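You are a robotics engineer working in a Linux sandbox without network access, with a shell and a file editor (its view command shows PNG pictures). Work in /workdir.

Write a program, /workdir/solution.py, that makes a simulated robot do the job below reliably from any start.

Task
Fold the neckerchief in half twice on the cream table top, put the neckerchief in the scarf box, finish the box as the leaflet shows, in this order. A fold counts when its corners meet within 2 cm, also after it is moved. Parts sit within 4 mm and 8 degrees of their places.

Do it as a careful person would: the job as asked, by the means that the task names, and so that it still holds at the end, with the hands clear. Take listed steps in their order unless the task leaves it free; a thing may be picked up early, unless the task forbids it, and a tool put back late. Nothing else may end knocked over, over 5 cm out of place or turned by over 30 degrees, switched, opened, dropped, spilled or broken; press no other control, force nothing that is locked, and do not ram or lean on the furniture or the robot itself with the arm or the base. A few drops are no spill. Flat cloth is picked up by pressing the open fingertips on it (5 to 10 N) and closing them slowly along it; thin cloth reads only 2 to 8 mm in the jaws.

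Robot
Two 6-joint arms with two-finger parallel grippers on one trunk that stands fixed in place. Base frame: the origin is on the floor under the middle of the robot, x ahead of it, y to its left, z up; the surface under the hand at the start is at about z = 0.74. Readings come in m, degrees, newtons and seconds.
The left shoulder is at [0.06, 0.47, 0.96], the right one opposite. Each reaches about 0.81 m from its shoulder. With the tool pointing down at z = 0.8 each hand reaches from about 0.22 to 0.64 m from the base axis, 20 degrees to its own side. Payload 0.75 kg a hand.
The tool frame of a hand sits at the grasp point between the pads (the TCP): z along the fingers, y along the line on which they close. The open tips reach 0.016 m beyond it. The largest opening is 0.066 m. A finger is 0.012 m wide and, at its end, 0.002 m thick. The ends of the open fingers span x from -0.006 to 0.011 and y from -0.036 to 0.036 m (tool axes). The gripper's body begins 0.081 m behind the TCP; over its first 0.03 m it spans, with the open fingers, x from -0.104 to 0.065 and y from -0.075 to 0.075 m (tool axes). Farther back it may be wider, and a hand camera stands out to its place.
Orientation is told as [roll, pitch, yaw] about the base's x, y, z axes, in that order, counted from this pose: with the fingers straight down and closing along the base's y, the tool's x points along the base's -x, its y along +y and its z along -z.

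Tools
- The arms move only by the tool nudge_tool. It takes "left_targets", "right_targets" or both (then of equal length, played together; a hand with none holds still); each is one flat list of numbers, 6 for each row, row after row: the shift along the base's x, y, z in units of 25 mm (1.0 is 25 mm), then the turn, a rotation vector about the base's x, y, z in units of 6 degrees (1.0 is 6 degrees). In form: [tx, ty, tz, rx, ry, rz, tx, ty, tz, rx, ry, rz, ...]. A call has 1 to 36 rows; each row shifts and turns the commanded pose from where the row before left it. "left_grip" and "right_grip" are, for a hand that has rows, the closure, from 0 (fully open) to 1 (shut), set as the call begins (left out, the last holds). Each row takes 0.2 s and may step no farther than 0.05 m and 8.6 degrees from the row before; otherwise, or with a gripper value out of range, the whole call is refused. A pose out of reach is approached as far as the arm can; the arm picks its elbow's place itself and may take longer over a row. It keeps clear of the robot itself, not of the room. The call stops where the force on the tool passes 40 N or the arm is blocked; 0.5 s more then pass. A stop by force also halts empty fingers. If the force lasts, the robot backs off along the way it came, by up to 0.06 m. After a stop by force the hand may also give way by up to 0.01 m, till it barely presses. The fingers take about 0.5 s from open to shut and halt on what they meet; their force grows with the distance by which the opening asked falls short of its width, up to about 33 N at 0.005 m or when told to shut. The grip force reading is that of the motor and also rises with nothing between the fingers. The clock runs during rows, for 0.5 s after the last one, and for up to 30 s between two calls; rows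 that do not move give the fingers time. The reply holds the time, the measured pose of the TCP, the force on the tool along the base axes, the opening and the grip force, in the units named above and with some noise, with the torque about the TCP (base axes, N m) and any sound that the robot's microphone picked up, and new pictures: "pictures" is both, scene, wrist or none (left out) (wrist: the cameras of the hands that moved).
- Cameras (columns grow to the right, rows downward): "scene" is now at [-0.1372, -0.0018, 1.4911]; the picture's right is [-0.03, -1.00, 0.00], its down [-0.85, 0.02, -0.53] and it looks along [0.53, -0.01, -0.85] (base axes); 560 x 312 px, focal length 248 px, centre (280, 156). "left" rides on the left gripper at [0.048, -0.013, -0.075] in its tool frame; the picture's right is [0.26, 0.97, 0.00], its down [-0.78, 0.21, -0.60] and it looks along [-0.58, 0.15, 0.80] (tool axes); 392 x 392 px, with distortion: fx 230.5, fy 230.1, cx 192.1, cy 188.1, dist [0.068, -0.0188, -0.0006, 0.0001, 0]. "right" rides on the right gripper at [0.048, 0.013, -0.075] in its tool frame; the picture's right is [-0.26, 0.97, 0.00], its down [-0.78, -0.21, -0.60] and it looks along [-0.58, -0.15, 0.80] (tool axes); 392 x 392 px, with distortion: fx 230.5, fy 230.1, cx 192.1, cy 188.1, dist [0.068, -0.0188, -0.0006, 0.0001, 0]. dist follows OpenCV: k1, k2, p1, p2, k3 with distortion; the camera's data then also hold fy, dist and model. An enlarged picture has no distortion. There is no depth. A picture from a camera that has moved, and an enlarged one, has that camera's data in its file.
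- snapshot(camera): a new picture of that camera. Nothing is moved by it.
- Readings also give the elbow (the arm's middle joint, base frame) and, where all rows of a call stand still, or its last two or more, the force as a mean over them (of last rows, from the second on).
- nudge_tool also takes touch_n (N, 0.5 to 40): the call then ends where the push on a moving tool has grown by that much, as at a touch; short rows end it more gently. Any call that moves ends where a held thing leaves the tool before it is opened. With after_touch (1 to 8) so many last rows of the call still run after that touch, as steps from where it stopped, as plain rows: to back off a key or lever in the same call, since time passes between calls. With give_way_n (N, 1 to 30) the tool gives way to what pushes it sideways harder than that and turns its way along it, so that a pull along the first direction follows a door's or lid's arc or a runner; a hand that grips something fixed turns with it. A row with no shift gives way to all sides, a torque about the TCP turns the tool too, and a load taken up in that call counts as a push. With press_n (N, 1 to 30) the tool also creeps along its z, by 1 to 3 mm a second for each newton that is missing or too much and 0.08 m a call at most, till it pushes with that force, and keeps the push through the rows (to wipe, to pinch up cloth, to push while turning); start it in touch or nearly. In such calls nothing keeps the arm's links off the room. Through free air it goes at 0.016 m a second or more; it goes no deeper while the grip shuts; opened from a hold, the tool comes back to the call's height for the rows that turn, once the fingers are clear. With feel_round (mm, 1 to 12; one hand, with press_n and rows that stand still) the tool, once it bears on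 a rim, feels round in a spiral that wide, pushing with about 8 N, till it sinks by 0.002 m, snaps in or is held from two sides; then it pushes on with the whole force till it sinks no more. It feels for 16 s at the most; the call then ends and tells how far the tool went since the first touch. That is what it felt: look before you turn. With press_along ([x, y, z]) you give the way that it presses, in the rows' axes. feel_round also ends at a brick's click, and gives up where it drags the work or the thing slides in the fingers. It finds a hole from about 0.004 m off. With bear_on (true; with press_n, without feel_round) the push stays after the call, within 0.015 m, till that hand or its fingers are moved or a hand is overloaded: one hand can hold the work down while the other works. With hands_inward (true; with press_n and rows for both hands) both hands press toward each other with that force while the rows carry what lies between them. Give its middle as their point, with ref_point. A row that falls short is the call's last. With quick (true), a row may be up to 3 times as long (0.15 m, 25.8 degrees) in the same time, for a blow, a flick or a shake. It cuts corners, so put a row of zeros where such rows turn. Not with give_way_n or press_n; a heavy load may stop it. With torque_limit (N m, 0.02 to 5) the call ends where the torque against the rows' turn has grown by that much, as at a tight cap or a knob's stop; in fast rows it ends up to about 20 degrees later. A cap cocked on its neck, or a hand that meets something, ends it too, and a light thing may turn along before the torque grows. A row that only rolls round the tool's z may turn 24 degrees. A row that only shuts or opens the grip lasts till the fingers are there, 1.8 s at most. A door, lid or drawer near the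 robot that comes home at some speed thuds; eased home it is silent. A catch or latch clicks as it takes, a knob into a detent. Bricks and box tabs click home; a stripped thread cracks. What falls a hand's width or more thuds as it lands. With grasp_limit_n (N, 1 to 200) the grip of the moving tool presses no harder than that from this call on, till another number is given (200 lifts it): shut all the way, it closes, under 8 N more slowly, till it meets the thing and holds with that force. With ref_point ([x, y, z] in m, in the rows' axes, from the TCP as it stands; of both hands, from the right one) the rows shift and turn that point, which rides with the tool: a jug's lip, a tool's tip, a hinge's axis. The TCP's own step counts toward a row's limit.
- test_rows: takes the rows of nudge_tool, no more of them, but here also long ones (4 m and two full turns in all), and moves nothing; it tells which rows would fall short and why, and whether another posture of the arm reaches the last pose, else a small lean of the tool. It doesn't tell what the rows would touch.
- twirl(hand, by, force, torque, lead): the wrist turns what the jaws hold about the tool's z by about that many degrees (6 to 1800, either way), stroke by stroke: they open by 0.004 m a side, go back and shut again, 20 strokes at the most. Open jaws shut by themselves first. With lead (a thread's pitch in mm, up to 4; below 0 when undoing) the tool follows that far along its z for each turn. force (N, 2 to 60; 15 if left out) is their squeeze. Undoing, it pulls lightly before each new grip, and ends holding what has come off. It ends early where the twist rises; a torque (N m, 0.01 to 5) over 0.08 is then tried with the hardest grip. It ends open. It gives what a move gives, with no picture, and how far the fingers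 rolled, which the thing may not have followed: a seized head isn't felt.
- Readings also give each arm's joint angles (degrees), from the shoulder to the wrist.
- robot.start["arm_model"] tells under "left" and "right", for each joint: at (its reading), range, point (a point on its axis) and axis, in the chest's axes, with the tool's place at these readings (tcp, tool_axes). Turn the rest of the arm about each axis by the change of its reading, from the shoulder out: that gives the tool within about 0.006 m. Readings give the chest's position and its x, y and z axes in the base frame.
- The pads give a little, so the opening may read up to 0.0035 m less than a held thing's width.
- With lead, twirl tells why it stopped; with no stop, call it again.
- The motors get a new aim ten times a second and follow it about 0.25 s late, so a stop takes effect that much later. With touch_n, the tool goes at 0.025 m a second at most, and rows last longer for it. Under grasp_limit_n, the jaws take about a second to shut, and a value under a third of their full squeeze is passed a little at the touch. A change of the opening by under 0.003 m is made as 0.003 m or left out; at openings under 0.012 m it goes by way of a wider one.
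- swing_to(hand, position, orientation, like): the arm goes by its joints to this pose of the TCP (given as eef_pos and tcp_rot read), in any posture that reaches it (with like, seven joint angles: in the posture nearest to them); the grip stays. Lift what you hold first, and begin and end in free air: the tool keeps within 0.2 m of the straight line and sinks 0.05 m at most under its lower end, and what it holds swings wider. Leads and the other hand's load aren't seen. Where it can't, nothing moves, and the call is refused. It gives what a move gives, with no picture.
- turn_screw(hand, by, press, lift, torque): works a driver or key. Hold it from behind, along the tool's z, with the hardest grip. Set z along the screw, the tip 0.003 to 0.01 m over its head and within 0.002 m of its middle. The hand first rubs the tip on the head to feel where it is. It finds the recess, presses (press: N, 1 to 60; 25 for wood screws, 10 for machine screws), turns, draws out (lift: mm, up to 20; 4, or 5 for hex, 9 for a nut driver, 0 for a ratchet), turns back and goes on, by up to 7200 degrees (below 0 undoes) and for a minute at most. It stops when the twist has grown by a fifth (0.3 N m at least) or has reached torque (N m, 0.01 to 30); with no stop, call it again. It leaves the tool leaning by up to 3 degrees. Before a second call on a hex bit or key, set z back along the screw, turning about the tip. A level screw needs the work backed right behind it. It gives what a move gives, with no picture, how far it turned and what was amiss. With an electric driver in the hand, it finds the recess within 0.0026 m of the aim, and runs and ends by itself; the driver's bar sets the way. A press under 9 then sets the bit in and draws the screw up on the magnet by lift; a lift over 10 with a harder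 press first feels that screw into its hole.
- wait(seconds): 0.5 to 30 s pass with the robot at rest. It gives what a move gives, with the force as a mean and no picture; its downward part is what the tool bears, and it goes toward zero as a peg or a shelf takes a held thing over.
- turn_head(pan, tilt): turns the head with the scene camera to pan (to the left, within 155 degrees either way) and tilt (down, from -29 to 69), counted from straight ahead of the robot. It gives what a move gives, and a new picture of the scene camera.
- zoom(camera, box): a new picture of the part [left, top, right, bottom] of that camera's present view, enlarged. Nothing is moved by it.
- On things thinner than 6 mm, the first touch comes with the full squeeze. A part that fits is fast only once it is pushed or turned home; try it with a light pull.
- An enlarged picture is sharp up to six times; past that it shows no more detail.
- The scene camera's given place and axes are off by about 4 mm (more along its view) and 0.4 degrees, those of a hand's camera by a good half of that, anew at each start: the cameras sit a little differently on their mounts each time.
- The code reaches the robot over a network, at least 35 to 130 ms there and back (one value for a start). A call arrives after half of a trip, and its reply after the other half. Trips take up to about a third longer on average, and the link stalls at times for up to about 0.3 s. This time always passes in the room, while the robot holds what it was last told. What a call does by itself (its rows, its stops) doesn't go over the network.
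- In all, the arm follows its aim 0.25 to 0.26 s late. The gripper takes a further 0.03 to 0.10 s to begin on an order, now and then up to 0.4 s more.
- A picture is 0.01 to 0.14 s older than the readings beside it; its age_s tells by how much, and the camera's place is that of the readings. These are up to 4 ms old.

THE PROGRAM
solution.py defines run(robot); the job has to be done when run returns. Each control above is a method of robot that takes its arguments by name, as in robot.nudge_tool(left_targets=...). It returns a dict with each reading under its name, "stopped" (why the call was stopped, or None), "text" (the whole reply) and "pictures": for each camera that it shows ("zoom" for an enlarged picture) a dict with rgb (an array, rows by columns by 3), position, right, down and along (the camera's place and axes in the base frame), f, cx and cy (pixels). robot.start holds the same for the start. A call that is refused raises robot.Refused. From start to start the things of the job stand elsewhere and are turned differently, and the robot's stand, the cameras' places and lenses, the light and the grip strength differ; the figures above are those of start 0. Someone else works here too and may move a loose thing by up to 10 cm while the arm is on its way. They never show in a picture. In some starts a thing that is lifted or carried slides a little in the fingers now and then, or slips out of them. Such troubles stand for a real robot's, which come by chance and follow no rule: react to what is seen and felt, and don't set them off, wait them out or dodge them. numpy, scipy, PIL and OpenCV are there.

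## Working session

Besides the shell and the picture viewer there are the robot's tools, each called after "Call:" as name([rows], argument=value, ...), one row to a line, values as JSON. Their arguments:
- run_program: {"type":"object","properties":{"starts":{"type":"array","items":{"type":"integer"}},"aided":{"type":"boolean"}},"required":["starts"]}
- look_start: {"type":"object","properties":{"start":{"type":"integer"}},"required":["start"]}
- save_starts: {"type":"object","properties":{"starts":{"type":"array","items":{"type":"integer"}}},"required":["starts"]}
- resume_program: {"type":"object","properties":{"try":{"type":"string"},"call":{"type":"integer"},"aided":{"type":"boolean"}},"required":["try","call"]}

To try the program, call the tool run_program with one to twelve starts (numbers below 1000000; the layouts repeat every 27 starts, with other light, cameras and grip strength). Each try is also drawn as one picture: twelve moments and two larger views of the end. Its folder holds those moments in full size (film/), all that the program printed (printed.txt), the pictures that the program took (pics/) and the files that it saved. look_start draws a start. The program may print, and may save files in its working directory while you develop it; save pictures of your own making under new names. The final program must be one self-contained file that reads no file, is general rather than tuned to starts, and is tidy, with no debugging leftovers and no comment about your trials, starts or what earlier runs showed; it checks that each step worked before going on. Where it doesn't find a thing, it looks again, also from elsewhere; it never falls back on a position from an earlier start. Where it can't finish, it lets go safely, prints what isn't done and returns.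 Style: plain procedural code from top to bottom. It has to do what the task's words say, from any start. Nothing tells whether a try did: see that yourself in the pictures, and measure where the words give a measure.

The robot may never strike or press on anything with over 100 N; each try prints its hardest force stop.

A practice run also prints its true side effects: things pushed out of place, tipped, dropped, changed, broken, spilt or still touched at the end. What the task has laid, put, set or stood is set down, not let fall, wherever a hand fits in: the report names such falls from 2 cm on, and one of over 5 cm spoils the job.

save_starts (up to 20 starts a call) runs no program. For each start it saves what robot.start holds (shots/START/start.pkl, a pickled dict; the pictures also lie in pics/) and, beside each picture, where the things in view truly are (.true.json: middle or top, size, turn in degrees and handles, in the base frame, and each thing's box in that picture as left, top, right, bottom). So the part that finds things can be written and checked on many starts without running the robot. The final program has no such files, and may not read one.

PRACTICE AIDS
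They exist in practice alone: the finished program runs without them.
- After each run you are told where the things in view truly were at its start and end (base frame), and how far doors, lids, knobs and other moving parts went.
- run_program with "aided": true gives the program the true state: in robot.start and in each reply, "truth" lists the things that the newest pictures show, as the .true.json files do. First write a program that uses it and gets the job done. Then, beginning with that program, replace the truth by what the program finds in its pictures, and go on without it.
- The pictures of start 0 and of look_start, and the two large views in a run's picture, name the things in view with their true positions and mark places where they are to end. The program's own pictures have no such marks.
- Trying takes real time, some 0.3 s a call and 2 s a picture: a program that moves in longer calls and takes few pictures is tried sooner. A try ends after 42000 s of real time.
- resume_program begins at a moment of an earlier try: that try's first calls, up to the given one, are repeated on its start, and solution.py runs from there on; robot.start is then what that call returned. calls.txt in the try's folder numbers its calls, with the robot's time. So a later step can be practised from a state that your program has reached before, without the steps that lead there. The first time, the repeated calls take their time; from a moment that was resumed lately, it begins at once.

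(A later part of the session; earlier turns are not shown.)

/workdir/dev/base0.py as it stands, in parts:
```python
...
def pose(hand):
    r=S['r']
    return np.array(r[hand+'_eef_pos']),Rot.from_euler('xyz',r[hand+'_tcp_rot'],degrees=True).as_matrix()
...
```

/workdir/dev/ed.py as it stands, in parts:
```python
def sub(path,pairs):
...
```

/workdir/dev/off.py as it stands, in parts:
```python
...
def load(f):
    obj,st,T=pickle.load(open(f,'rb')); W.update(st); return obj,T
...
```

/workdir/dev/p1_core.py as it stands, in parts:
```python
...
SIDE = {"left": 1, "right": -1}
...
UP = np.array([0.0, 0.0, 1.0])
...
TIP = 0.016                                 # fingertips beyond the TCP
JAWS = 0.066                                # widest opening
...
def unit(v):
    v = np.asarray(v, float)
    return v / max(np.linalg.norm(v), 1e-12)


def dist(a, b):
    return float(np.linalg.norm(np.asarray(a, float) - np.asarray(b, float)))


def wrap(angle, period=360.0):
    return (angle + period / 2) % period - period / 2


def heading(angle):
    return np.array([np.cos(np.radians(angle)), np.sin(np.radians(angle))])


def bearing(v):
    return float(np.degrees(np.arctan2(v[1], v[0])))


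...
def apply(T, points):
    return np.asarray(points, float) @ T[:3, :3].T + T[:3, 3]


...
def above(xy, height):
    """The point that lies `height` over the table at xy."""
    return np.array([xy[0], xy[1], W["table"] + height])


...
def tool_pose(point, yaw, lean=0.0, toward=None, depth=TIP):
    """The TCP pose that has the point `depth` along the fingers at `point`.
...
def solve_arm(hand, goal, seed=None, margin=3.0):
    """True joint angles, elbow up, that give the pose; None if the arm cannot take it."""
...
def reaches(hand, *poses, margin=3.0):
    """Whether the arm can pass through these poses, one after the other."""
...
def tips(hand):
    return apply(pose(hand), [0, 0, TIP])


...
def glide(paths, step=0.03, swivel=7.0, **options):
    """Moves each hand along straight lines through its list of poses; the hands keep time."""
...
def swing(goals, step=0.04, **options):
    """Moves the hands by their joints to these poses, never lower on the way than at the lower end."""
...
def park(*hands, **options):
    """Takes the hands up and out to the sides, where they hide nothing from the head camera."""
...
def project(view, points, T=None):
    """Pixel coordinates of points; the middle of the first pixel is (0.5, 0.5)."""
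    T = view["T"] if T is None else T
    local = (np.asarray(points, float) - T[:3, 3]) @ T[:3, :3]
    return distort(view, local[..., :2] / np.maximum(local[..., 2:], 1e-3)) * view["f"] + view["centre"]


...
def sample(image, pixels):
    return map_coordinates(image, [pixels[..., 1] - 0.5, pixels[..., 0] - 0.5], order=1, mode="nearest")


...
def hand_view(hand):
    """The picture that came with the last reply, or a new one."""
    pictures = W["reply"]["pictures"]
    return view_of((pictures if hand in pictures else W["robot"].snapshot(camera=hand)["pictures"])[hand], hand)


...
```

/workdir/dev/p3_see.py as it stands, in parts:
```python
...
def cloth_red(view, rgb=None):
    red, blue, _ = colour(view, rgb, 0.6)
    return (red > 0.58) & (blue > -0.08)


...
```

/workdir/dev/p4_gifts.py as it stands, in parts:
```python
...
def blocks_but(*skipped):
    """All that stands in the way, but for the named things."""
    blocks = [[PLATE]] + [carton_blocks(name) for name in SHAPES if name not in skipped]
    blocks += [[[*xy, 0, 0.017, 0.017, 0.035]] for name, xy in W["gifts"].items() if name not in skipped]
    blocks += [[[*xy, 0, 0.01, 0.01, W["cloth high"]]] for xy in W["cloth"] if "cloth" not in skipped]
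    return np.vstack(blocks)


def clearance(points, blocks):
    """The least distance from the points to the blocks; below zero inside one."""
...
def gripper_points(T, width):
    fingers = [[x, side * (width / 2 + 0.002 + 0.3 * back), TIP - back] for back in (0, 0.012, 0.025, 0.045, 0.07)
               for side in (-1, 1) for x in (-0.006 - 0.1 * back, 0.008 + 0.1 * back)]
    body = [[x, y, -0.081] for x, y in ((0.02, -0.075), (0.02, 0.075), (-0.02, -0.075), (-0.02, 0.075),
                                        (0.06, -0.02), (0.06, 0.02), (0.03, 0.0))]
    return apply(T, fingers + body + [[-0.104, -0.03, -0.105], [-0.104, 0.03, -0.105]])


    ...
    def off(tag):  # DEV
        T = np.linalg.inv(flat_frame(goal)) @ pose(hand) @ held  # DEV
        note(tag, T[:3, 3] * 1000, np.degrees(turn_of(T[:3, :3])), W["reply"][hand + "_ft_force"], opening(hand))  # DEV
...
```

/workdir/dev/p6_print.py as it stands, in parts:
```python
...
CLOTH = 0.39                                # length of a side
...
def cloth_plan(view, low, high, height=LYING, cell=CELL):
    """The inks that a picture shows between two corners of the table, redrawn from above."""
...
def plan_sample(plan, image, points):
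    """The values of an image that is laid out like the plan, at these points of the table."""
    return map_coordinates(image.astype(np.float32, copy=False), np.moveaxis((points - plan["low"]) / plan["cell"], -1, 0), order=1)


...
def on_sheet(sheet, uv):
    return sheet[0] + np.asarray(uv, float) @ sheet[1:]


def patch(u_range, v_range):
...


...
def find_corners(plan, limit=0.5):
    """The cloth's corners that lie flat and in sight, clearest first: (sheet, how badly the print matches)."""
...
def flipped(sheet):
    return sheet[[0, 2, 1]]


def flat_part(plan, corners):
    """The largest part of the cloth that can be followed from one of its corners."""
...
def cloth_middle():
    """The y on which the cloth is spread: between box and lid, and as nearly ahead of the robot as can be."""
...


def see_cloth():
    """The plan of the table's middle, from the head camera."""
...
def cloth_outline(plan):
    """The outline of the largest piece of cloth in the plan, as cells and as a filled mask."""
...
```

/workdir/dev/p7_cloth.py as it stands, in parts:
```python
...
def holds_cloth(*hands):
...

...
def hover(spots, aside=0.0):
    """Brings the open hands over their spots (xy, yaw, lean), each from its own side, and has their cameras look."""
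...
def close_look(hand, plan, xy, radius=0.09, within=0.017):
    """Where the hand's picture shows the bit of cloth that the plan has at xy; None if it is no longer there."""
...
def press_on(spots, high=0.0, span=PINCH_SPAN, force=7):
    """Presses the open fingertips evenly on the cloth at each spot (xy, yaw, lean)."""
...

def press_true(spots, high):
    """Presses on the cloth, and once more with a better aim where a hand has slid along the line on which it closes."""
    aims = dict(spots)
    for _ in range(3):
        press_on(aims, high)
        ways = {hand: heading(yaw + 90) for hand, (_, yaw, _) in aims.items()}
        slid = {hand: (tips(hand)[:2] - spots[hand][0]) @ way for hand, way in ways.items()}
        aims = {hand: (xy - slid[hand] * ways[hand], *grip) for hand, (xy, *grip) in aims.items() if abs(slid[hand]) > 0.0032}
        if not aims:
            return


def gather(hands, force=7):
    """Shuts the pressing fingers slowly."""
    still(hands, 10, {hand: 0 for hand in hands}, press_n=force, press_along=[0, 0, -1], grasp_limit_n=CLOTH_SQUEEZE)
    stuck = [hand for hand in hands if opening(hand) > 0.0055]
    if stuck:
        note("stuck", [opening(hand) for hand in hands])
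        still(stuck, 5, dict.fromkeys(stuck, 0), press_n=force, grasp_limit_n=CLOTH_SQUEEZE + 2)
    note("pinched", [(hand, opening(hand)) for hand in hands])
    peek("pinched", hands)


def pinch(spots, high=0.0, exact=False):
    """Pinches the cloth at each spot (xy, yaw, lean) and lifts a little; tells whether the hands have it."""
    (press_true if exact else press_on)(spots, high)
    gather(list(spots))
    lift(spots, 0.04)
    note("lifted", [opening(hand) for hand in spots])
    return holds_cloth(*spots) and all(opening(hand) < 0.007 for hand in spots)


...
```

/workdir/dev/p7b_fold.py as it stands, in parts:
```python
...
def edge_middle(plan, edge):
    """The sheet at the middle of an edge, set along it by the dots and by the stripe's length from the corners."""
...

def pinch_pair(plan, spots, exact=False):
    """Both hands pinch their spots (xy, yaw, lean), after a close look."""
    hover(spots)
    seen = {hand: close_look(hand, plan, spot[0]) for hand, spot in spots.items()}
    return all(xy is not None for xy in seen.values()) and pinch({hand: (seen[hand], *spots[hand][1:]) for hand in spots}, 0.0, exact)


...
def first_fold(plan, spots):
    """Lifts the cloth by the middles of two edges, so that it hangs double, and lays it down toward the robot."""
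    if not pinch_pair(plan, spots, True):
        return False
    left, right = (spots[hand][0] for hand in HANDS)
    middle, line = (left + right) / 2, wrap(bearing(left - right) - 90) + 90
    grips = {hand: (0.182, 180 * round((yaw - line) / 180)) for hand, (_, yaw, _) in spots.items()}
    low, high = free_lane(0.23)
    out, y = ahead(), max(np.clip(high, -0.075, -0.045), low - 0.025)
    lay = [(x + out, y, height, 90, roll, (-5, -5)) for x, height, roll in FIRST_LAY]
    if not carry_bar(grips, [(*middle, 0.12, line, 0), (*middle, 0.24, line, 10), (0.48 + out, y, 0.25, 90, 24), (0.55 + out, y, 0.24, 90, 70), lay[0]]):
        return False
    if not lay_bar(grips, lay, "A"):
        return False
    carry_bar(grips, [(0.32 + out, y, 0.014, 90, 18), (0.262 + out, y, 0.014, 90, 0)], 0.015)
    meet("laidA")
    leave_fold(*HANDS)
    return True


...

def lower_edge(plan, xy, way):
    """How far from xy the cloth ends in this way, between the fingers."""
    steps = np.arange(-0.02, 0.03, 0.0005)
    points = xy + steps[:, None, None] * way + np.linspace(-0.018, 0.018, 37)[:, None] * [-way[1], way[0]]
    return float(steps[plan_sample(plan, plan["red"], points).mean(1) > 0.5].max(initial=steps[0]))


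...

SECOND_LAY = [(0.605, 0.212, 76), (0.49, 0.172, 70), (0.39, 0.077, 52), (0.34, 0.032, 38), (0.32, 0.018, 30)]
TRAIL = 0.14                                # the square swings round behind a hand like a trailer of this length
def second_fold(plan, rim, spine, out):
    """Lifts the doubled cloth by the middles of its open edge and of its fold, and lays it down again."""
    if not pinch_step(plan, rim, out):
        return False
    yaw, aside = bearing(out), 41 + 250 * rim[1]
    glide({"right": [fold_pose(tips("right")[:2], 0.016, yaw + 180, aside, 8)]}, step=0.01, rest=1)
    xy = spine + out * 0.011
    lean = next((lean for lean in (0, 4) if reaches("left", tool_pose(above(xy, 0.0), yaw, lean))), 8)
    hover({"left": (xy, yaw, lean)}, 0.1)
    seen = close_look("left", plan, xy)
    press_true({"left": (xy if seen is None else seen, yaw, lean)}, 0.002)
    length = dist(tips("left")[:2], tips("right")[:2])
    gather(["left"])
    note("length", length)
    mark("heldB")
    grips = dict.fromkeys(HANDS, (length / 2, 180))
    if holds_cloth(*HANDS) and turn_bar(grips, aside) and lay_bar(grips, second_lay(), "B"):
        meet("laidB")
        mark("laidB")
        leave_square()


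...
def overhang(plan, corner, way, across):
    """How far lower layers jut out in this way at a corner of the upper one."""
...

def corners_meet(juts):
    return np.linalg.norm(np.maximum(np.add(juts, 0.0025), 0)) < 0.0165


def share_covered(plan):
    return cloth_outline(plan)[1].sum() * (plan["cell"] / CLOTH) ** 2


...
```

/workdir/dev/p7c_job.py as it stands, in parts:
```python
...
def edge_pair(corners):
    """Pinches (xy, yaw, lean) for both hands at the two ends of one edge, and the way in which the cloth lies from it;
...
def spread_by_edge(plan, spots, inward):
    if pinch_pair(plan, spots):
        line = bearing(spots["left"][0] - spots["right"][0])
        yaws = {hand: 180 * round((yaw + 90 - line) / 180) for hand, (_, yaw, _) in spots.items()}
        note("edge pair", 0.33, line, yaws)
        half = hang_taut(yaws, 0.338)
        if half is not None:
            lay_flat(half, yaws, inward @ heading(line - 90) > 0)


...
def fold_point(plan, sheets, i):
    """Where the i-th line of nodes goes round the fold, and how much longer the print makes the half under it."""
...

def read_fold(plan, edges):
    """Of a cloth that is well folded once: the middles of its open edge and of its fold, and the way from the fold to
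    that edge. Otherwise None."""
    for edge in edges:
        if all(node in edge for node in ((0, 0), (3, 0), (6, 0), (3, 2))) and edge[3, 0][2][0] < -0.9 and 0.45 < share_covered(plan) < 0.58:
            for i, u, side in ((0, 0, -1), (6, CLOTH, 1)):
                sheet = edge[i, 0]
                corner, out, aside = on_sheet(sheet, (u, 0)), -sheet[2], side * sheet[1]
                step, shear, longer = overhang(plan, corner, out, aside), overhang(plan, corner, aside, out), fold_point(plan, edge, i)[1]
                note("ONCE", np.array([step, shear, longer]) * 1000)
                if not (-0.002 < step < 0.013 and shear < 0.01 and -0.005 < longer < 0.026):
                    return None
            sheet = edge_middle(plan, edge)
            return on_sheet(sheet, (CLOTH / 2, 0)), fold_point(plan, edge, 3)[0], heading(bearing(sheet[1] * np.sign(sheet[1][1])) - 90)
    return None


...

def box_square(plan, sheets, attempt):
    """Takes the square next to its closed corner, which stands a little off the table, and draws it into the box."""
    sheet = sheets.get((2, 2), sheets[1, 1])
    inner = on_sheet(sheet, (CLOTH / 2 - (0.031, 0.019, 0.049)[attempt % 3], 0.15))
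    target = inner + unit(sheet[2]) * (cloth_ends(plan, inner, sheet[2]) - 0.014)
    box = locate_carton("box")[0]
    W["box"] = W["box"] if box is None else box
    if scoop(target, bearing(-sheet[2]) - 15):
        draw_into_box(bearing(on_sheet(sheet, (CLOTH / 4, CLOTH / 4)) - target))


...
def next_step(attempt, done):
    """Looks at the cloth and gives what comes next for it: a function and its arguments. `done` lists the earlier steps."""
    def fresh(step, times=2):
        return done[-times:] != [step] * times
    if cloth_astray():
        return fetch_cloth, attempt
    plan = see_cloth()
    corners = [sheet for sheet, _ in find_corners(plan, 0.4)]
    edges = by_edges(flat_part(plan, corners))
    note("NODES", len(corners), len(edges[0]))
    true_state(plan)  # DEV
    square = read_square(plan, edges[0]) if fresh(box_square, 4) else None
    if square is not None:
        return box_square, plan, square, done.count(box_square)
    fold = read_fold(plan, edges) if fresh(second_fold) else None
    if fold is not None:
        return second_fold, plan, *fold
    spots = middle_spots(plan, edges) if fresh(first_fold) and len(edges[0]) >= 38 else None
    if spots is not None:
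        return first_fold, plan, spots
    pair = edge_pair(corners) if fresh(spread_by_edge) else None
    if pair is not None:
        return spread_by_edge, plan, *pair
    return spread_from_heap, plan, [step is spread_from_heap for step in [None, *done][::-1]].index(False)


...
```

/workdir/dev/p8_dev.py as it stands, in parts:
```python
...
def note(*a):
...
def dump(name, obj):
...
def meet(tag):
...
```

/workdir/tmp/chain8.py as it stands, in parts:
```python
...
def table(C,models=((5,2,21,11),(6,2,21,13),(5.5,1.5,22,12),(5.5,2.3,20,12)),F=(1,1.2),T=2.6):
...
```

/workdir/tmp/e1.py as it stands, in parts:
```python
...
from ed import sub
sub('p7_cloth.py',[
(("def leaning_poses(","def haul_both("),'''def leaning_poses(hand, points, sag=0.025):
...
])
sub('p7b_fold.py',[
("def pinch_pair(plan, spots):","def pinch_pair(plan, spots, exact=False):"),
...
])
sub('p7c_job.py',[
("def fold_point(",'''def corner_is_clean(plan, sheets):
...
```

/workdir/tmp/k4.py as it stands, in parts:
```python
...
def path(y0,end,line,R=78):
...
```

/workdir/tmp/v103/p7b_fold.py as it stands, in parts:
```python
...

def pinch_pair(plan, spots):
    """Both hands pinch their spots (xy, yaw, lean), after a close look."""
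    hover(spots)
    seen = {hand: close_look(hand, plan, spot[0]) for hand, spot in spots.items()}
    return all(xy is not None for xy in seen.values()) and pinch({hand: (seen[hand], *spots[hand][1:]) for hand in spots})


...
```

```bash
cd /workdir; cat dev/p3_see.py; cat > tmp/lv.py <<'EOF'
import sys; sys.path.insert(0,'/workdir/dev')
import off
from off import *
off.note=lambda *a: None
for a in '8:391 10:352 22:480 3:347 13:378 4:494 20:537 6:524 0:310'.split():
    s,n=a.split(':'); v0,T=load('/workdir/runs/117_start%s/%s_state.pkl'%(s,n)); m=cloth_middle()
    plan=cloth_plan(v0,np.array([.2,m-.3]),np.array([.68,m+.3])); sheets=flat_part(plan,[sh for sh,_ in find_corners(plan,.4)])
    sh=sheets[1,1]; sh=sh if np.linalg.det(sh[1:])>0 else flipped(sh); way=bearing(-sh[2]); xy=on_sheet(sh,(CLOTH/4,.14)); res=[]
    for by in(0,-10,-20):
      for lean in (45,55):
        T=tool_pose(above(on_sheet(sh,(CLOTH/4,0))-.14*heading(way+by),.075),way+by,lean); q=solve_arm('right',T,None,-30)
        res.append(None if q is None else (np.degrees(q[[2,3,4,5]]).round().astype(int).tolist(),round(1000*clearance(gripper_points(T,JAWS),blocks_but('cloth')))))
    print(a,xy,round(way),res)
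EOF
python3 tmp/lv.py
```

```text
# ---------------------------------------------------------------- finding the gifts

# In the leaflet's order: the body's size, its redness and blueness, the hues (directions in the plane of these
# two) that it shows in light and shade, and its pocket's place across the box.
GIFTS = {
    "scent bottle": ((0.0385, 0.0205, 0.024), (0.36, 0.19), (-5, 48), 0.0905),
    "cedar block": ((0.0265, 0.0265, 0.031), (0.44, -0.27), (-52, -15), 0.0428),
    "ring case": ((0.0295, 0.0295, 0.030), (-0.50, -0.14), (160, 245), -0.0010),
    "guest soap": ((0.036, 0.026, 0.028), (0.15, 0.50), (45, 95), -0.0490),
    "lip balm": ((0.023, 0.023, 0.029), (0.17, -1.10), (-92, -66), -0.0945),
}
SEAMS = {"ring case": 0.0185, "lip balm": 0.0185}
POCKET_ROW, POCKET_TOP, POCKET_FLOOR = 0.123, 0.016, 0.004
ROUNDING = 0.002                            # radius of the gifts' edges
COMPASS = np.array([heading(angle) for angle in range(0, 360, 10)])


def gift_mask(view, name):
    """The pixels that have the gift's colour."""
    if "colour" not in view:
        view["colour"] = colour(view, blur=0.6)
    red, blue, _ = view["colour"]
    _, own, (first, last), _ = GIFTS[name]
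    share = np.hypot(red, blue) / np.linalg.norm(own)
    mask = ((np.degrees(np.arctan2(blue, red)) - first) % 360 < last - first) & (share > 0.4) & (share < 1.8)
    if name == "scent bottle":              # red cloth next to white looks pink
        mask &= cv2.dilate((red > 0.72).astype(np.uint8), np.ones((5, 5))) == 0
    return cv2.morphologyEx(mask.astype(np.uint8), cv2.MORPH_OPEN, cv2.getStructuringElement(cv2.MORPH_CROSS, (3, 3)))


def pixel_size(view, point):
    return dist(view["T"][:3, 3], point) / view["f"][0]


def gift_patches(view, name):
    """Patches of the gift's colour and of about its size, likeliest first: (score, xy, pixels)."""
    size, own = GIFTS[name][:2]
    mask = gift_mask(view, name)
    band = (0.014 if name == "guest soap" else 0.005) / pixel_size(view, on_level(view, view["centre"], 0.02))
    count, labels = cv2.connectedComponents(cv2.dilate(mask, np.ones((int(np.clip(band, 3, 45)),) * 2)))
    patches = []
    for label in range(1, count):
        rows, columns = np.nonzero((labels == label) & (mask > 0))
        if len(rows) < 12:
            continue
        pixels = np.c_[columns, rows] + 0.5
        xy = on_level(view, pixels.mean(0), size[2] / 2)[:2]
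        whole = project(view, apply(flat_frame([*xy, 20]), block(*size[:2], 0, size[2])))
        areas = [cv2.contourArea(cv2.convexHull(p.astype(np.float32))) for p in (pixels, whole)]
        off = dist([np.median(part[rows, columns]) for part in view["colour"][:2]], own)
        if 0.2 < areas[0] / areas[1] < 1.5 and len(rows) > 0.4 * areas[0] and off < 0.25:
            patches.append((abs(np.log(areas[0] / areas[1] / 0.85)) + 5 * off, xy, pixels))
    return sorted(patches, key=lambda patch: patch[0])


def spread_of(view, points, rounding=0.0):
    """How far the picture of these points reaches in each direction, in pixels."""
    return (project(view, points) @ COMPASS.T).max(0) + rounding / pixel_size(view, points.mean(0))


def gift_misses(view, size, T, pixels):
    """By how much a gift's outline in the picture passes that of its model at the frame T."""
    core = block(size[0] - 2 * ROUNDING, size[1] - 2 * ROUNDING, ROUNDING, size[2] - ROUNDING)
    seen = (pixels @ COMPASS.T).max(0) + 0.5
    return (seen - spread_of(view, apply(T, core), ROUNDING)) * pixel_size(view, T[:3, 3])


def lenient(misses):
    """Misses in millimetres, weighted so that a hidden part of an outline counts for little."""
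    mm = misses * 1000
    return np.where(mm > 0, np.sqrt(2 * (np.hypot(1, mm) - 1)), -0.7 * np.sqrt(np.log1p((mm / 0.7) ** 2)))


def fit_gift(view, size, xy, pixels, height=0.0):
    """The place (x, y, yaw of the long side) that explains a patch best, and how badly it does."""
    fits = [least_squares(lambda p: lenient(gift_misses(view, size, flat_frame(p, height), pixels)), [*xy, yaw],
                          x_scale=[1e-3, 1e-3, 3.0], max_nfev=20)
            for yaw in range(0, 90 if size[0] == size[1] else 180, 30)]
    best = min(fits, key=lambda fit: fit.cost)
    return best.x, float(np.sqrt(np.mean(best.fun ** 2)))


def table_middle():
    """The y of the middle of the free part of the table, between the box and the lid."""
    return W["middle"]


def survey():
    """With the hands out of the way: notes where the box, the lid, the cloth and the gifts are."""
    park(*HANDS)
    look()
    for name in ("lid", "box"):
        place = find_carton(name, W["overview"])
        if place is not None and dist(place[:2], W[name][:2]) > 0.012 and (name == "lid" or dist(W["lid"][:2], W["box"][:2]) > 0.25):
            place = locate_carton(name)[0]
            W[name] = W[name] if place is None else place
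    y = table_middle()
    found, cloth = {}, []
    for side in (1, -1):
        view = look_at([above((x, y + side * across), 0.0) for x in (0.22, 0.8) for across in (-0.03, 0.68)])
        for name in GIFTS:
            for score, xy, _ in gift_patches(view, name):
                if 0.17 < xy[0] < 0.85 and abs(xy[1] - y) < 0.72:
                    on_lid = dist(xy, W["lid"][:2]) < 0.2 and clearance([above(xy, 0.0)], carton_blocks("lid")) < 0.01
                    found.setdefault(name, []).append((score + 2 * on_lid + 8 * max(xy[0] - 0.78, 0), tuple(xy)))
        rgb, seen = plan_of(view, (0.2, y - 0.7), (0.8, y + 0.7), 0.01, 0.005)
        cloth.append(seen & cloth_red(view, rgb))
    W["gifts"] = {name: np.array(min(places)[1]) for name, places in found.items() if min(places)[0] < 2.9}
    cover = cv2.resize((cloth[0] | cloth[1]).astype(np.float32), None, fx=0.25, fy=0.25, interpolation=cv2.INTER_AREA)
    W["cloth"] = np.argwhere(cover > 0.2) * 0.02 + [0.208, y - 0.692]


def cloth_red(view, rgb=None):
    red, blue, _ = colour(view, rgb, 0.6)
    return (red > 0.58) & (blue > -0.08)


def support(view, pixels):
    """The height of what a gift seen at these pixels stands on (the lid, the box's insert or floor, the table), and its xy."""
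    for name, height, start in (("lid", LID_HIGH, -1.0), ("box", POCKET_TOP, POCKET_ROW - 0.029), ("box", 0.011, -1.0)):
        xy = on_level(view, pixels.mean(0), height + 0.014)[:2]
        local = apply(np.linalg.inv(flat_frame(W[name])), [*xy, 0])[:2]
        if local[0] > start and (abs(local) < SHAPES[name][0, :2]).all():
            return height, xy
    return 0.0, on_level(view, pixels.mean(0), 0.014)[:2]


def stances(name):
    """The gift's size and its own frame (z toward its top): as it stands, as it lies with its top along x, and upside down."""
    length, width, high = GIFTS[name][0]
    on_side = (high, length, width), frame([-high / 2, 0, width / 2], [[0, 0, 1], [1, 0, 0], [0, 1, 0]])
    on_end = (high, width, length), frame([-high / 2, 0, length / 2], [[0, 0, 1], [0, 1, 0], [-1, 0, 0]])
    on_top = (length, width, high), frame([0, 0, high], FINGERS_DOWN)
    return [((length, width, high), np.eye(4)), on_side] + [on_end] * (length != width) + [on_top] * (name in SEAMS)


def top_shows(view, name, own):
    """How clearly the cap, or the seam under the gift's lid, shows where it is due for this frame of the gift: 0 to 1."""
    (length, width, _), (red, blue, light) = GIFTS[name][0], view["colour"]
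    if name == "scent bottle":
        return float(np.mean(sample(blue, project(view, apply(own, block(0.006, 0.006, 0.028, 0.032)))) < -0.3))
    if name not in SEAMS:
        return 0.0
    eye, marks = apply(np.linalg.inv(own), view["T"][:3, 3]), []
    for face in COMPASS[::9]:
        if unit(eye)[:2] @ face > 0.25:
            line = face * width / 2 + np.linspace(-0.3, 0.3, 9)[:, None] * width * face[::-1]
            image = red if name == "ring case" else -light
            profile = np.array([sample(image, project(view, apply(own, np.c_[line, np.full(9, z)]))).mean()
                                for z in SEAMS[name] + np.arange(-0.005, 0.0051, 0.0005)])
            marks.append((profile[6:-6] - np.maximum(profile[:-12], profile[12:])).max())
    return float(np.clip(max(marks, default=0) / 0.1, 0, 1))


def gift_in(view, name, near, within):
    """The gift as this picture shows it within some distance of `near`, or None."""
    fits = []
    for _, _, pixels in gift_patches(view, name)[:3]:
        height, xy = support(view, pixels)
        for lying, (size, own) in enumerate(stances(name) if dist(xy, near[:2]) < within else []):
            fitted, miss = fit_gift(view, size, xy, pixels, height)
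            for yaw in range(0, 360 if lying else 1, 90 if abs(size[0] - size[1]) < 0.002 else 180):
                place = fitted + [0, 0, yaw]
                doubt = miss - 0.6 * top_shows(view, name, flat_frame(place, height) @ own) + 0.35 * (lying > 0)
                fits.append({"name": name, "size": size, "place": place, "height": height, "lying": lying > 0, "miss": miss, "doubt": doubt})
    gift = min((fit for fit in fits if fit["miss"] < (2.5 if fit["height"] else 1.4)), key=lambda fit: fit["doubt"], default=None)
    note("gift_in", name, view["camera"], gift and (gift["place"], gift["height"], "LYING" * gift["lying"], "%.2f" % gift["miss"]))
    W["fits"] = fits  # DEV
    return gift
8:391 [ 0.357 -0.05 ] 85 [([111, 82, 28, -114], 103), ([115, 106, 37, -139], 100), ([118, 105, 18, -124], 68), ([123, 132, 31, -153], 63), ([121, -31, -11, 25], 38), ([126, -15, -28, 8], 29)]
10:352 [ 0.358 -0.043] 85 [([110, 82, 28, -113], 103), ([114, 107, 36, -138], 100), ([116, 105, 17, -123], 68), ([121, 134, 30, -153], 63), ([120, -28, -10, 23], 38), ([125, -12, -27, 7], 30)]
22:480 [ 0.361 -0.07 ] 81 [([115, 89, 26, -118], 101), ([119, 112, 35, -143], 89), ([121, 115, 17, -132], 68), ([126, 141, 31, -159], 62), ([123, -12, -11, 10], 40), ([128, -6, -28, 3], 31)]
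3:347 [ 0.363 -0.055] 83 [([111, 84, 27, -114], 105), ([116, 108, 35, -140], 99), ([118, 107, 17, -125], 71), ([123, 136, 30, -155], 66), ([121, -22, -10, 18], 42), ([126, -10, -27, 6], 34)]
13:378 [ 0.364 -0.058] 89 [([108, 77, 33, -113], 111), ([112, 98, 40, -135], 99), ([116, 96, 22, -121], 78), ([121, 122, 33, -148], 74), ([121, 129, 14, -141], 46), ([126, 152, 29, -165], 39)]
4:494 [0.369 0.047] 81 [([91, 66, 22, -86], 109), ([97, 105, 25, -125], 101), ([96, 69, 10, -77], 75), ([102, 140, 17, -148], 70), ([97, -45, 3, 48], 47), ([103, 12, -15, -9], 39)]
20:537 [0.371 0.041] 81 [([92, 68, 22, -88], 109), ([98, 106, 26, -127], 97), ([97, 73, 10, -82], 77), ([104, 140, 18, -150], 72), ([99, -57, 3, 60], 48), ([105, 11, -16, -9], 40)]
6:524 [ 0.364 -0.1  ] 80 [([120, 92, 27, -124], 102), ([124, 114, 37, -147], 99), ([126, 121, 19, -139], 69), ([131, 141, 33, -162], 64), ([129, -12, -14, 9], 41), ([134, -7, -32, 3], 33)]
0:310 [ 0.366 -0.05 ] 84 [([111, 84, 27, -114], 110), ([115, 108, 35, -140], 102), ([118, 107, 17, -125], 75), ([123, 136, 30, -155], 70), ([121, -22, -10, 18], 45), ([126, -10, -27, 6], 37)]
```

```bash
cd /workdir; cat dev/ed.py; cat dev/p2_calib.py | sed -n 1,219p
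```

```text
def sub(path,pairs):
    path='/workdir/dev/'+path; s=open(path).read()
    for a,b in pairs:
        if isinstance(a,tuple):
            i=s.index(a[0]); j=s.index(a[1],i) if a[1] else len(s); s=s[:i]+b+s[j:]
        else:
            assert a in s,a; s=s.replace(a,b)
    open(path,'w').write(s)


# ---------------------------------------------------------------- box and lid, and calibration on them

def block(length, width, low, high):
    return np.array([[x * length / 2, y * width / 2, z] for z in (low, high)
                     for x, y in ((1, 1), (-1, 1), (-1, -1), (1, -1))])


BOX_HIGH, LID_HIGH = 0.040, 0.022
SHAPES = {"box": block(0.308, 0.248, 0.0, BOX_HIGH), "lid": block(0.318, 0.258, 0.0, LID_HIGH)}


def find_carton(name, view):
    """The rough place (x, y, yaw of the long side) of the box or the lid, or None."""
    half, cell, low = SHAPES[name][0, :2], 0.005, np.array([0.0, -1.0])
    rgb, seen = plan_of(view, low, (0.95, 1.0), SHAPES[name][-1, 2], cell)
    dark = navy(view, rgb) if name == "lid" else np.clip(-colour(view, rgb, 0.5)[2] - 0.2, 0, 1)
    dark = np.where(seen, dark, 0.3).astype(np.float32)
    grid = np.stack(np.mgrid[-48:49, -48:49], -1) * cell
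    best = (0.45, None)
    for yaw in range(-90, 90, 3):
        out = (abs(grid @ np.array([heading(yaw), heading(yaw + 90)]).T) - half).max(-1)
        around = (out > 0.012) & (out < 0.025) if name == "lid" else (out > 0.02) & (out < 0.03)
        parts = ([(out < -0.003, 1.0), (around, -1.0)] if name == "lid" else
                 [((out > -0.008) & (out < 0.002), 1.0), (out < -0.03, -1.0), (around, -0.3)])
        pattern = sum(weight * part / part.sum() for part, weight in parts).astype(np.float32)
        score = cv2.filter2D(dark, -1, pattern)
        at = np.unravel_index(score.argmax(), score.shape)
        if score[at] > best[0]:
            best = score[at], np.r_[low + np.array(at) * cell, yaw]
    return best[1]


def outline_edges(view, corners, reach, T=None):
    """Points where the picture steps from navy to light, sought within `reach` pixels of a block's outline.

    Each row: the edge's two corners, the share of the way between them, the pixel and the outward normal.
    """
    T = view["T"] if T is None else T
    if "edges" not in view:
        red, blue, _ = colour(view)
        view["edges"] = blue - red, view["rgb"] @ np.array([0.6, 0.4, 0.0]) / W[view["camera"]]["tint"][1]
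    blueness, lightness = view["edges"]
    local = (corners - T[:3, 3]) @ T[:3, :3]
    hull = ConvexHull(local[:, :2] / np.maximum(local[:, 2:], 1e-3), qhull_options="QJ").vertices
    share, along = np.linspace(0.04, 0.96, 24)[:, None], np.arange(-reach - 3, reach + 3.01, 0.5)
    found = []
    for a, b in zip(hull, np.roll(hull, -1)):
        if dist(corners[a], corners[b]) < 0.1:
            continue
        points = corners[a] * (1 - share) + corners[b] * share
        pixels = project(view, points, T)
        tangent = project(view, points + 1e-3 * (corners[b] - corners[a]), T) - pixels
        normal = tangent[:, ::-1] * [1, -1] / np.maximum(np.linalg.norm(tangent, axis=1, keepdims=True), 1e-9)
        lines = pixels[:, None] + normal[:, None] * along[:, None]
        blue, light, inside = sample(blueness, lines), sample(lightness, lines), in_picture(view, lines)
        fits = (light[:, :-12] < 0.6 * light[:, 12:]) & (abs(blue[:, 12:]) < 0.25) & (light[:, 12:] > 0.4)
        if view["camera"] != "scene":       # the black fingers are no carton
            fits &= blue[:, :-12] > 0.3
        rise = (light[:, 7:-5] - light[:, 5:-7]) * (fits & inside[:, :-12] & inside[:, 12:])
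        for i in np.flatnonzero(rise.max(1) > 0.06):
            j = rise[i].argmax() + 6
            profile = light[i, j - 5:j + 6]
            profile = np.clip((profile - profile[0]) / max(profile[-1] - profile[0], 0.05), -0.3, 1.3)
            edge = along[j + 5] - (profile[1:] + profile[:-1]).sum() / 4
            found.append([a, b, share[i, 0], *(pixels[i] + normal[i] * edge), *normal[i]])
    return np.array(found).reshape(-1, 7)


def edge_misses(view, corners, edges, T=None):
    points = corners[edges[:, 0].astype(int)] * (1 - edges[:, 2:3]) + corners[edges[:, 1].astype(int)] * edges[:, 2:3]
    return ((project(view, points, T) - edges[:, 3:5]) * edges[:, 5:]).sum(1)


def carton_corners(name, place, table=None):
    return apply(flat_frame(place, 0.0 if table is None else table - W["table"]), SHAPES[name])


def locate_carton(name):
    """The exact place of the box or the lid on the table, from the head camera; None if it isn't seen."""
    place = find_carton(name, look())
    if place is None:
        return None, None
    view = look_at(carton_corners(name, place), 0.04)
    for reach in (25, 12, 5, 3):
        edges = outline_edges(view, carton_corners(name, place), reach)
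        if len(edges) < 30:
            return None, None
        place = least_squares(lambda p: edge_misses(view, carton_corners(name, p), edges), place,
                              loss="soft_l1", f_scale=reach / 8, x_scale=[1e-3, 1e-3, 0.3]).x
    return place, view


def nudged(T, x):
    return T @ frame(x[3:], turn(x[:3]))


def match_outline(view, corners):
    """Edge points of a block in a hand's picture whose camera place is only roughly known."""
    x, spread = np.zeros(6), np.array([0.05] * 3 + [0.01] * 3)
    for reach in (35, 25, 15, 8, 4, 3):
        edges = outline_edges(view, corners, reach, nudged(view["T"], x))
        if len(edges) < 20:
            return None
        x = least_squares(lambda x: np.r_[edge_misses(view, corners, edges, nudged(view["T"], x)),
                                          x / spread * reach / 8], x, loss="soft_l1", f_scale=reach / 10).x
    return edges if np.median(abs(edge_misses(view, corners, edges, nudged(view["T"], x)))) < 0.4 else None


def aimed_pose(hand, target, yaw, lean, distance):
    """A pose whose camera, from that distance, has the target in the part of its picture that the fingers leave free."""
    R = tool_pose(np.zeros(3), yaw, lean)[:3, :3]
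    sight = R @ unit([-0.35, 0.09 * SIDE[hand], 0.98])
    return frame(target - distance * sight - R @ [0.048, -0.013 * SIDE[hand], -0.075], R)


def survey_poses(hand, target):
    """Eight unlike postures from which the hand's camera sees the target."""
    poses = []
    for yaw, lean in ((-100, 15), (-70, -15), (-35, 15), (0, -10), (20, 20), (45, -20), (75, 25), (100, -10)):
        for distance, less in ((0.36, 0), (0.32, 0), (0.36, 10), (0.32, 10), (0.36, -10), (0.3, 20), (0.3, -20)):
            T = aimed_pose(hand, target, yaw * SIDE[hand], lean - less, distance)
            x, y, z = T[:3, 3]
            if 0.16 < x < 0.55 and y * SIDE[hand] > 0.1 and z > W["table"] + 0.16 and reaches(hand, T):
                poses.append(T)
                break
    return poses


def adjust(views):
    """Fits the joint offsets, the cameras' mounts, the table's height and both cartons' places to the views."""
    arm = [0.015, 0.01, 0.015, 0.04, 0.04, 0.06] + [0.004] * 3 + [0.002] * 3 + [0.002, 0.002, 1e-6] + [0.005] * 3
    spread = np.r_[arm * 2, [0.007] * 3 + [0.005] * 3, [0.02, 0.02, 3.0] * 2, 0.005]
    start = np.r_[np.zeros(42), W["box"], W["lid"], W["table"]]

    def unpack(z):
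        x = start + z * spread
        errors = {"scene": {"mount": nudged(np.eye(4), x[36:42])}}
        for hand, part in zip(HANDS, (x[:18], x[18:36])):
            errors[hand] = {"offsets": part[:6], "mount": nudged(np.eye(4), part[6:12]),
                            "base": nudged(frame(shoulder(hand)), part[12:]) @ frame(-shoulder(hand))}
        return errors, {"box": x[42:45], "lid": x[45:48]}, x[48]

    def misses(z):
        errors, places, table = unpack(z)
        corners = {name: carton_corners(name, place, table) for name, place in places.items()}
        return np.concatenate([edge_misses(view, corners[name], edges, camera_frame(view, errors[view["camera"]]))
                               for view, name, edges in views] + [0.6 * z])

    z = np.zeros(len(start))
    for reach in (4, 3, None):
        z = least_squares(misses, z, loss="soft_l1", f_scale=0.5, max_nfev=15).x
        errors, places, table = unpack(z)
        if reach:
            views = [(view, name, outline_edges(view, carton_corners(name, places[name], table), reach,
                                                camera_frame(view, errors[view["camera"]])))
                     for view, name in {(id(view), name): (view, name) for view, _, _ in views for name in places}.values()]
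    for camera, found in errors.items():
        W[camera].update(found)
    W.update(places, table=table)
    return float(np.median(abs(misses(z)))), sum(len(edges) for _, _, edges in views)


def free_lane(margin):
    """The least and the greatest y that are this far from the box and from the lid."""
    return carton_corners("box", W["box"])[:, 1].max() + margin, carton_corners("lid", W["lid"])[:, 1].min() - margin


def lay_out():
    """Notes the middle of the table and where it begins."""
    W["middle"] = W["box"][1] + 0.385
    W["cloth high"] = 0.05
    view = look()
    red, blue, light = colour(view, plan_of(view, (0.2, W["middle"] - 0.2), (0.3, W["middle"] + 0.3), 0.0, 0.004)[0])
    cream = ((np.hypot(red, blue) < 0.12) & (light > -0.4)).mean(1) > 0.3
    W["near"] = 0.2 + 0.004 * int(np.flatnonzero(np.r_[True, ~cream[:-5]]).max())


def calibrate():
    """Looks at the box and the lid with all three cameras, and from that finds how the readings are off."""
    target = {"left": "lid", "right": "box"}
    for attempt in range(4):
        park(*HANDS)
        head = W["robot"].turn_head(pan=(0, 0, 6, -6)[attempt], tilt=(44, 48, 50, 50)[attempt])
        learn_tint(view_of(head["pictures"]["scene"], "scene"))
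        views = []
        for name in SHAPES:
            place, view = locate_carton(name)
            if place is not None:
                W[name] = place
                views.append((view, name, outline_edges(view, carton_corners(name, place), 6)))
        if len(views) < 2:
            continue
        tours = {hand: survey_poses(hand, above(W[target[hand]], 0.02)) for hand in HANDS}
        seen = {hand: 0 for hand in HANDS}
        for k in range(max(map(len, tours.values()))):
            goals = {hand: tour[k] for hand, tour in tours.items() if k < len(tour)}
            swing(goals, rest=3, pictures="wrist", grips={hand: JAWS for hand in goals})
            for hand in goals:
                view, name = hand_view(hand), target[hand]
                if k == 0:
                    learn_tint(view)
                edges = match_outline(view, carton_corners(name, W[name]))
                if edges is not None:
                    views.append((view, name, edges))
                    seen[hand] += 1
        park(*HANDS)
        again = {name: locate_carton(name)[0] for name in SHAPES}
        if any(place is None or dist(place[:2], W[name][:2]) > 0.002 for name, place in again.items()):
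            continue
        if min(seen.values()) < 5:
            continue
        miss, count = adjust(views)
        note("calibrated", seen, miss, count)
        if miss < 0.4 and count > 500:
            lay_out()
            return
    raise Trouble("the box and the lid were not seen clearly")
```

```bash
cd /workdir; cat > tmp/e.py <<'EOF'
import sys; sys.path.insert(0,'/workdir/dev')
from ed import sub
sub('p7_cloth.py',[(('def press_true(','def gather('),''),
('def pinch(spots, high=0.0, exact=False):','def pinch(spots, high=0.0):'),
('    (press_true if exact else press_on)(spots, high)\n','    press_on(spots, high)\n')])
sub('p7b_fold.py',[('def pinch_pair(plan, spots, exact=False):','def pinch_pair(plan, spots):'),
('for hand in spots}, 0.0, exact)','for hand in spots})'),
('pinch_pair(plan, spots, True)','pinch_pair(plan, spots)'),
(('def lower_edge(','SECOND_LAY = '),'''def lower_edge(xy, way):
    """How far from xy the cloth ends in this way, between the right hand's fingers."""
    plan, steps = cloth_plan(hand_view("right"), xy - 0.06, xy + 0.06, cell=0.001), np.arange(-0.02, 0.03, 0.0005)
    points = xy + steps[:, None, None] * way + np.linspace(-0.018, 0.018, 37)[:, None] * [-way[1], way[0]]
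    return float(steps[plan_sample(plan, plan["red"], points).mean(1) > 0.5].max(initial=steps[0]))


def pinch_step(plan, rim, out):
    """The right hand pinches both layers at their open edge. On two free layers it would take only the upper one.

    So the leaning tips stand on the strip by which the lower layer juts out, and its ridge lifts the upper one into the pads.
    """
    yaw, aim = bearing(out), 0.008
    lean = next((lean for lean in (30, 34, 38) if reaches("right", tool_pose(above(rim + out * 0.02, 0.0), yaw, lean))), 42)
    hover({"right": (rim, yaw, lean)})
    xy = close_look("right", plan, rim)
    if xy is None:
        return False
    for _ in range(3):
        press_on({"right": (xy + aim * out, yaw, lean)}, 0.005)
        tip, seen = apply(pose("right"), [0.0095, 0, TIP])[:2], close_look("right", plan, rim, 0.05)
        xy = xy if seen is None else xy + out * ((seen - xy) @ out)
        beyond, room = (tip - xy) @ out, lower_edge(tip, out)
        dump("step", (hand_view("right"), xy, out))
        note("step", (beyond + room) * 1000, np.array([beyond, room]) * 1000)
        if room > -0.0007 and -0.003 < beyond < 0.006:
            gather(["right"])
            dump("drawn", see_cloth()["view"]); meet("drawn")  # DEV
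            return holds_cloth("right")
        aim += np.clip(min(0.001 - beyond, room - 0.0015), -0.005, 0.005)
    return False


'''),
(('    xy = spine + out * 0.011\n','    length = dist('),'''    xy = spine + out * ((tips("right")[:2] - spine) @ out - (CLOTH / 2 - 0.019))
    lean = next((lean for lean in (0, 4) if reaches("left", tool_pose(above(xy, 0.0), yaw, lean))), 8)
    hover({"left": (xy, yaw, lean)}, 0.1)
    dump("close_left", (hand_view("left"), plan["view"], xy))
    press_on({"left": (xy, yaw, lean)}, 0.002)
'''),
(('def corners_meet(','def share_covered('),'''def edge_heights(hand, corner, along, inward):
    """How high the cloth stands at an open corner, and at the fold in which the edge that runs `along` from it ends.

    The hand's camera looks across the cloth from low down, so that it has that edge against the table.
    """
    way, xy = bearing(-inward) - 7 * SIDE[hand], corner + 0.09 * unit(along) + 0.17 * unit(inward)
    swing({hand: tool_pose(above(xy, 0.12), way, 30)}, grips={hand: JAWS})
    glide({hand: [tool_pose(above(xy, 0.072), way, 55)]}, rest=2, pictures="wrist")
    view, steps, heights = hand_view(hand), np.arange(-0.01, 0.21, 0.002), np.arange(0, 0.06, 0.0005)
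    points = np.array([above(corner + step * unit(along), -0.01) for step in steps])[:, None] + heights[:, None] * UP
    tops = (heights * (sample(cloth_red(view).astype(np.float32), project(view, points)) > 0.5)).max(1)
    base = np.percentile(tops[(steps > 0.04) & (steps < 0.12)], 25)
    dump("low", (view, corner, along, inward))
    note("LOW", np.array([tops[steps < 0.025].max() - base, tops[steps > 0.12].max() - base, base - 0.01]) * 1000)
    park(hand)
    return tops[steps < 0.025].max() - base, tops[steps > 0.12].max() - base


def corners_meet(juts, curl=0.0):
    """Whether the corners are close enough, when lower layers jut out so far and the upper corner stands so high."""
    return np.linalg.norm(np.r_[np.maximum(np.add(juts, 0.005), 0), 0.7 * curl]) < 0.0165


''')])
sub('p7c_job.py',[(('def read_fold(','def box_square('),'''def lower_stripe_shows(plan, corner, u, v):
    """Whether white shows outside the upper layer's stripe at a corner, which is then short or tucked in."""
    uv, inner = patch((-0.015, 0.024), (-0.015, 0.024)), cv2.erode(cloth_outline(plan)[1], np.ones((5, 5)))
    return plan_sample(plan, plan["ink"] * inner, corner + uv[uv.min(1) < 0.008] @ [u, v]).max() > 0.55


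def read_fold(plan, edges):
    """Of a cloth that is well folded once: the middles of its open edge and of its fold, and the way from the fold to
    that edge. Otherwise None."""
    needed = (0, 0), (3, 0), (6, 0), (3, 1)
    edge = next((edge for edge in edges if all(node in edge for node in needed) and edge[3, 0][2][0] < -0.9), None)
    if edge is None or not 0.45 < share_covered(plan) < 0.58:
        return None
    ends = [(i, on_sheet(edge[i, 0], (u, 0)), way * edge[i, 0][1], edge[i, 0][2]) for i, u, way in ((0, 0, 1), (6, CLOTH, -1))]
    for i, corner, u, v in ends:
        step, shear, longer = overhang(plan, corner, -v, u), overhang(plan, corner, -u, v), fold_point(plan, edge, i)[1]
        note("ONCE", np.array([step, shear, longer, lower_stripe_shows(plan, corner, u, v) / 1000]) * 1000)
        if lower_stripe_shows(plan, corner, u, v) or not (-0.008 < step < 0.013 and shear < 0.01 and -0.005 < longer < 0.026):
            return None
    _, corner, u, v = min(ends, key=lambda end: end[1][1])
    if edge_heights("left", corner, v, u)[0] > 0.013:       # this corner will lie hidden at the bottom
        return None
    sheet = edge_middle(plan, edge)
    return on_sheet(sheet, (CLOTH / 2, 0)), fold_point(plan, edge, 3)[0], heading(bearing(sheet[1] * np.sign(sheet[1][1])) - 90)


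def read_square(plan, sheets):
    """Of a cloth that is well folded twice: its sheets, told so that v runs toward the last fold. Otherwise None.

    The lowest corner is hidden. It is short of the others if the first fold stands up as a loop, which narrows the square.
    """
    if not all(node in sheets for node in ((0, 0), (0, 1), (1, 0), (1, 1))) or not 0.21 < share_covered(plan) < 0.31:
        return None
    turned = {(j, i): flipped(sheet) for (i, j), sheet in sheets.items()}
    sheets, turned = sorted((sheets, turned), key=lambda told: -np.linalg.det(told[1, 1][1:]))
    corner, u, v = sheets[0, 0]
    juts = overhang(plan, corner, -u, v), overhang(plan, corner, -v, u)
    longer = fold_point(plan, sheets, 1)[1], fold_point(plan, turned, 1)[1]
    note("TWICE", np.array([*juts, *longer]) * 1000, share_covered(plan))
    if not (corners_meet(juts) and -0.015 < longer[0] < 0.022 and -0.014 < longer[1] < 0.02):
        if abs(wrap(bearing(-v) - 85)) < 15: edge_heights("right", corner, u, v)  # DEV
        return None
    curl, loop = edge_heights("right", corner, u, v)
    return sheets if corners_meet(juts, curl) and curl < 0.014 and loop < 0.022 else None


'''),
('pair = edge_pair(corners) if fresh(spread_by_edge) else None','pair = edge_pair(corners) if fresh(spread_by_edge) and share_covered(plan) > 0.62 else None'),
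('len(edges[0]) >= 38','len(edges[0]) >= 35')])
EOF
python3 tmp/e.py; cat tmp/us.py; cat dev/mock.py
```

```text
import sys,glob,re
for d in sorted(glob.glob('/workdir/runs/%s_start*'%sys.argv[1]),key=lambda d:int(d.split('start')[1])):
    if len(sys.argv)>2 and d.split('start')[1] not in sys.argv[2:]: continue
    out=[]
    for l in open(d+'/log.txt'):
        p=l.split()
        if len(p)<3: continue
        k=p[2]
        if k=='STEP': out.append('\n   %s %s %s'%(p[0],p[1],p[3].replace('spread_','').upper()))
        elif k=='NODES': out.append('n%s/%s'%(p[3],p[4]))
        elif k=='HOLD': out.append(p[3][0]+('C' if p[4]=='corner' else 'b'))
        elif k=='lifted': out.append('w'+'/'.join('%d'%round(float(x)*1e4) for x in re.findall(r'[\d.]+',' '.join(p[3:]))))
        elif k=='TRAILED' and p[3]!='MEET': out.append('~')
        elif k=='MARK' and p[3]=='PC': out.append('PC')
        elif k=='taut': out.append('t%d'%float(re.findall(r'[\d.]+',l)[-1]))
        elif k=='SENSE': out.append('<%s K%+d D%+d x%s>'%(p[3][0],float(p[4]),float(p[5]),p[6]))
        elif k=='scooped': out.append('sc%.0f'%(float(p[3])*1e4))
        elif k=='IN': out.append('IN'+str([round(float(x)) for x in l.split('[')[1].split(']')[0].split()]).replace(' ','')+'%.0f'%float(p[-1]))
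        elif k=='edge': out.append('len%.2f'%float(p[4]))
        elif k in('TROUBLE','EXC') and 'not folded' not in l: out.append('!'+' '.join(p[3:])[:90])
        elif k=='!!': out.append('!!'+('slip' if 'left the tool' in l else 'force' if 'force' in l else 'short' if 'short' in l else ' '.join(p[3:])[:40]))
        elif k=='close' and p[3]=='look' and float(p[-1])>=.85: out.append('cl%s'%p[-1])
        elif k in('laidA','laidB','BOXED','END') and p[3]=='MEET':
            n=re.findall(r'\((\d+),',l); out.append('%s[%s]'%(k,'/'.join(n) if k=='laidA' else p[-1]))
        elif k=='STATE' and p[3]=='MEET':
            n=re.findall(r'\((\d+),',l)
            if int(n[1])<50: out.append('S[%s/%s]'%('/'.join(n),p[-1]))
        elif k in('ONCE','TWICE'): out.append(k+str([round(float(x)) for x in re.findall(r'-?[\d.]+(?:e[+-]\d+)?|inf',l.split('[')[1].split(']')[0].replace('inf','999'))]).replace(' ',''))
        elif k=='LAID' and p[3]!='MEET': out.append('L')
        elif k=='CORNER' and float(re.findall(r'-?[\d.]+',l.split('[')[1])[0])>.5: out.append('c%s/%s'%(p[-2][1:],p[-1]))
        elif k=='HEMS': out.append('H'+'/'.join(x if x=='none' else '%.0f'%float(x) for x in p[3:]))
        elif k=='step': out.append('s%.0f'%float(p[3])+str([round(float(x)) for x in l.split('[')[1].split(']')[0].split()]).replace(' ',''))
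        elif k=='DONE' and p[3]!='calibrate': out.append('DONE:'+p[3])
    print(d.split('/')[-1],' '.join(out))
"""dry run: python3 dev/mock.py mark.pkl  (runs solution.py on an ideal kinematic robot; pictures are stale)"""
import sys,os,pickle,glob; import numpy as np
os.makedirs('/workdir/tmp/mock',exist_ok=True); f=os.path.abspath(sys.argv[1]); os.chdir('/workdir/tmp/mock')
G={}; exec(compile(open('/workdir/solution.py').read(),'solution.py','exec'),G); W=G['W']
s,n=pickle.load(open(f,'rb')); R=G['Rotation']
def pic(v):
    T=v['given']; return dict(rgb=v['rgb'],position=T[:3,3],right=T[:3,0],down=T[:3,1],along=T[:3,2],f=v['f'][0],cx=v['centre'][0],cy=v['centre'][1])
P=pic(s['overview'])
class Mock:
    class Refused(Exception): pass
    def __init__(m): m.start=dict(s['reply'],pictures={}); m.r=m.start
    def out(m,**p): m.r=dict(m.r,stopped=None,text='',truth=None,pictures=p); return m.r
    def snapshot(m,camera): return m.out(**{camera:P})
    def zoom(m,camera,box): return m.out(zoom=P)
    def wait(m,seconds): return m.out()
    def turn_head(m,**k): return m.out(scene=P)
    def swing_to(m,hand,position,orientation,like):
        r=m.r=dict(m.r); r[hand+'_joint angles']=list(like); r[hand+'_eef_pos']=np.array(position); r[hand+'_tcp_rot']=np.array(orientation); return m.out()
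    def nudge_tool(m,**k):
        r=m.r=dict(m.r)
        for h in G['HANDS']:
            if h+'_targets' not in k: continue
            rows=np.reshape(k[h+'_targets'],(-1,6)); lim=3 if k.get('quick') else 1
            assert len(rows)<=36 and np.linalg.norm(rows[:,:3],axis=1).max()<=2*lim and np.linalg.norm(rows[:,3:],axis=1).max()<=1.433*lim,('refused',np.abs(rows).max(0))
            q=G['read_joints'](h,r); T=G['chain'](h,q)[0]; T[:3,3]=T[:3,3]; d=np.array(r[h+'_eef_pos'])-T[:3,3]; qs=[q]
            for row in rows:
                T=G['frame'](T[:3,3]+row[:3]*.025,G['turn'](np.radians(6*row[3:]))@T[:3,:3])
                for j in (0,):
                    q2=G['solve_arm'](h,W[h]['base']@T,q,-5)
                if q2 is None: print('MOCK short row',h,T[:3,3]); break
                q=q2; qs.append(q)
            jump=np.degrees(np.abs(np.diff(qs,axis=0))).max(0) if len(qs)>1 else 0
            if np.max(jump)>25 or len(sys.argv)>2 and np.max(jump)>1: print('MOCK',G['CALLS'][0],h,'rows',len(rows),'q',np.degrees(q).round(),'step',np.round(jump))
            T=G['chain'](h,q)[0]; a=list(r[h+'_joint angles'])
            for i,j in enumerate(G['JOINTS']): a[j]=float(np.degrees(q[i]))
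            r[h+'_joint angles']=a; r[h+'_eef_pos']=T[:3,3]+d*0; r[h+'_tcp_rot']=R.from_matrix(T[:3,:3]@G['FINGERS_DOWN']).as_euler('xyz',degrees=True)
            if h+'_grip' in k: r[h+'_grip_width']=max(.066*(1-k[h+'_grip']),.0032)
        return m.out(**({'left':P,'right':P} if k.get('pictures') else {}))
G['MOCK']=True; G['OPT']['steps']=1; G['run'](Mock()); L=open('log.txt').read()
print(L[L.index('EXC'):][-600:] if 'EXC' in L else 'ok')
```

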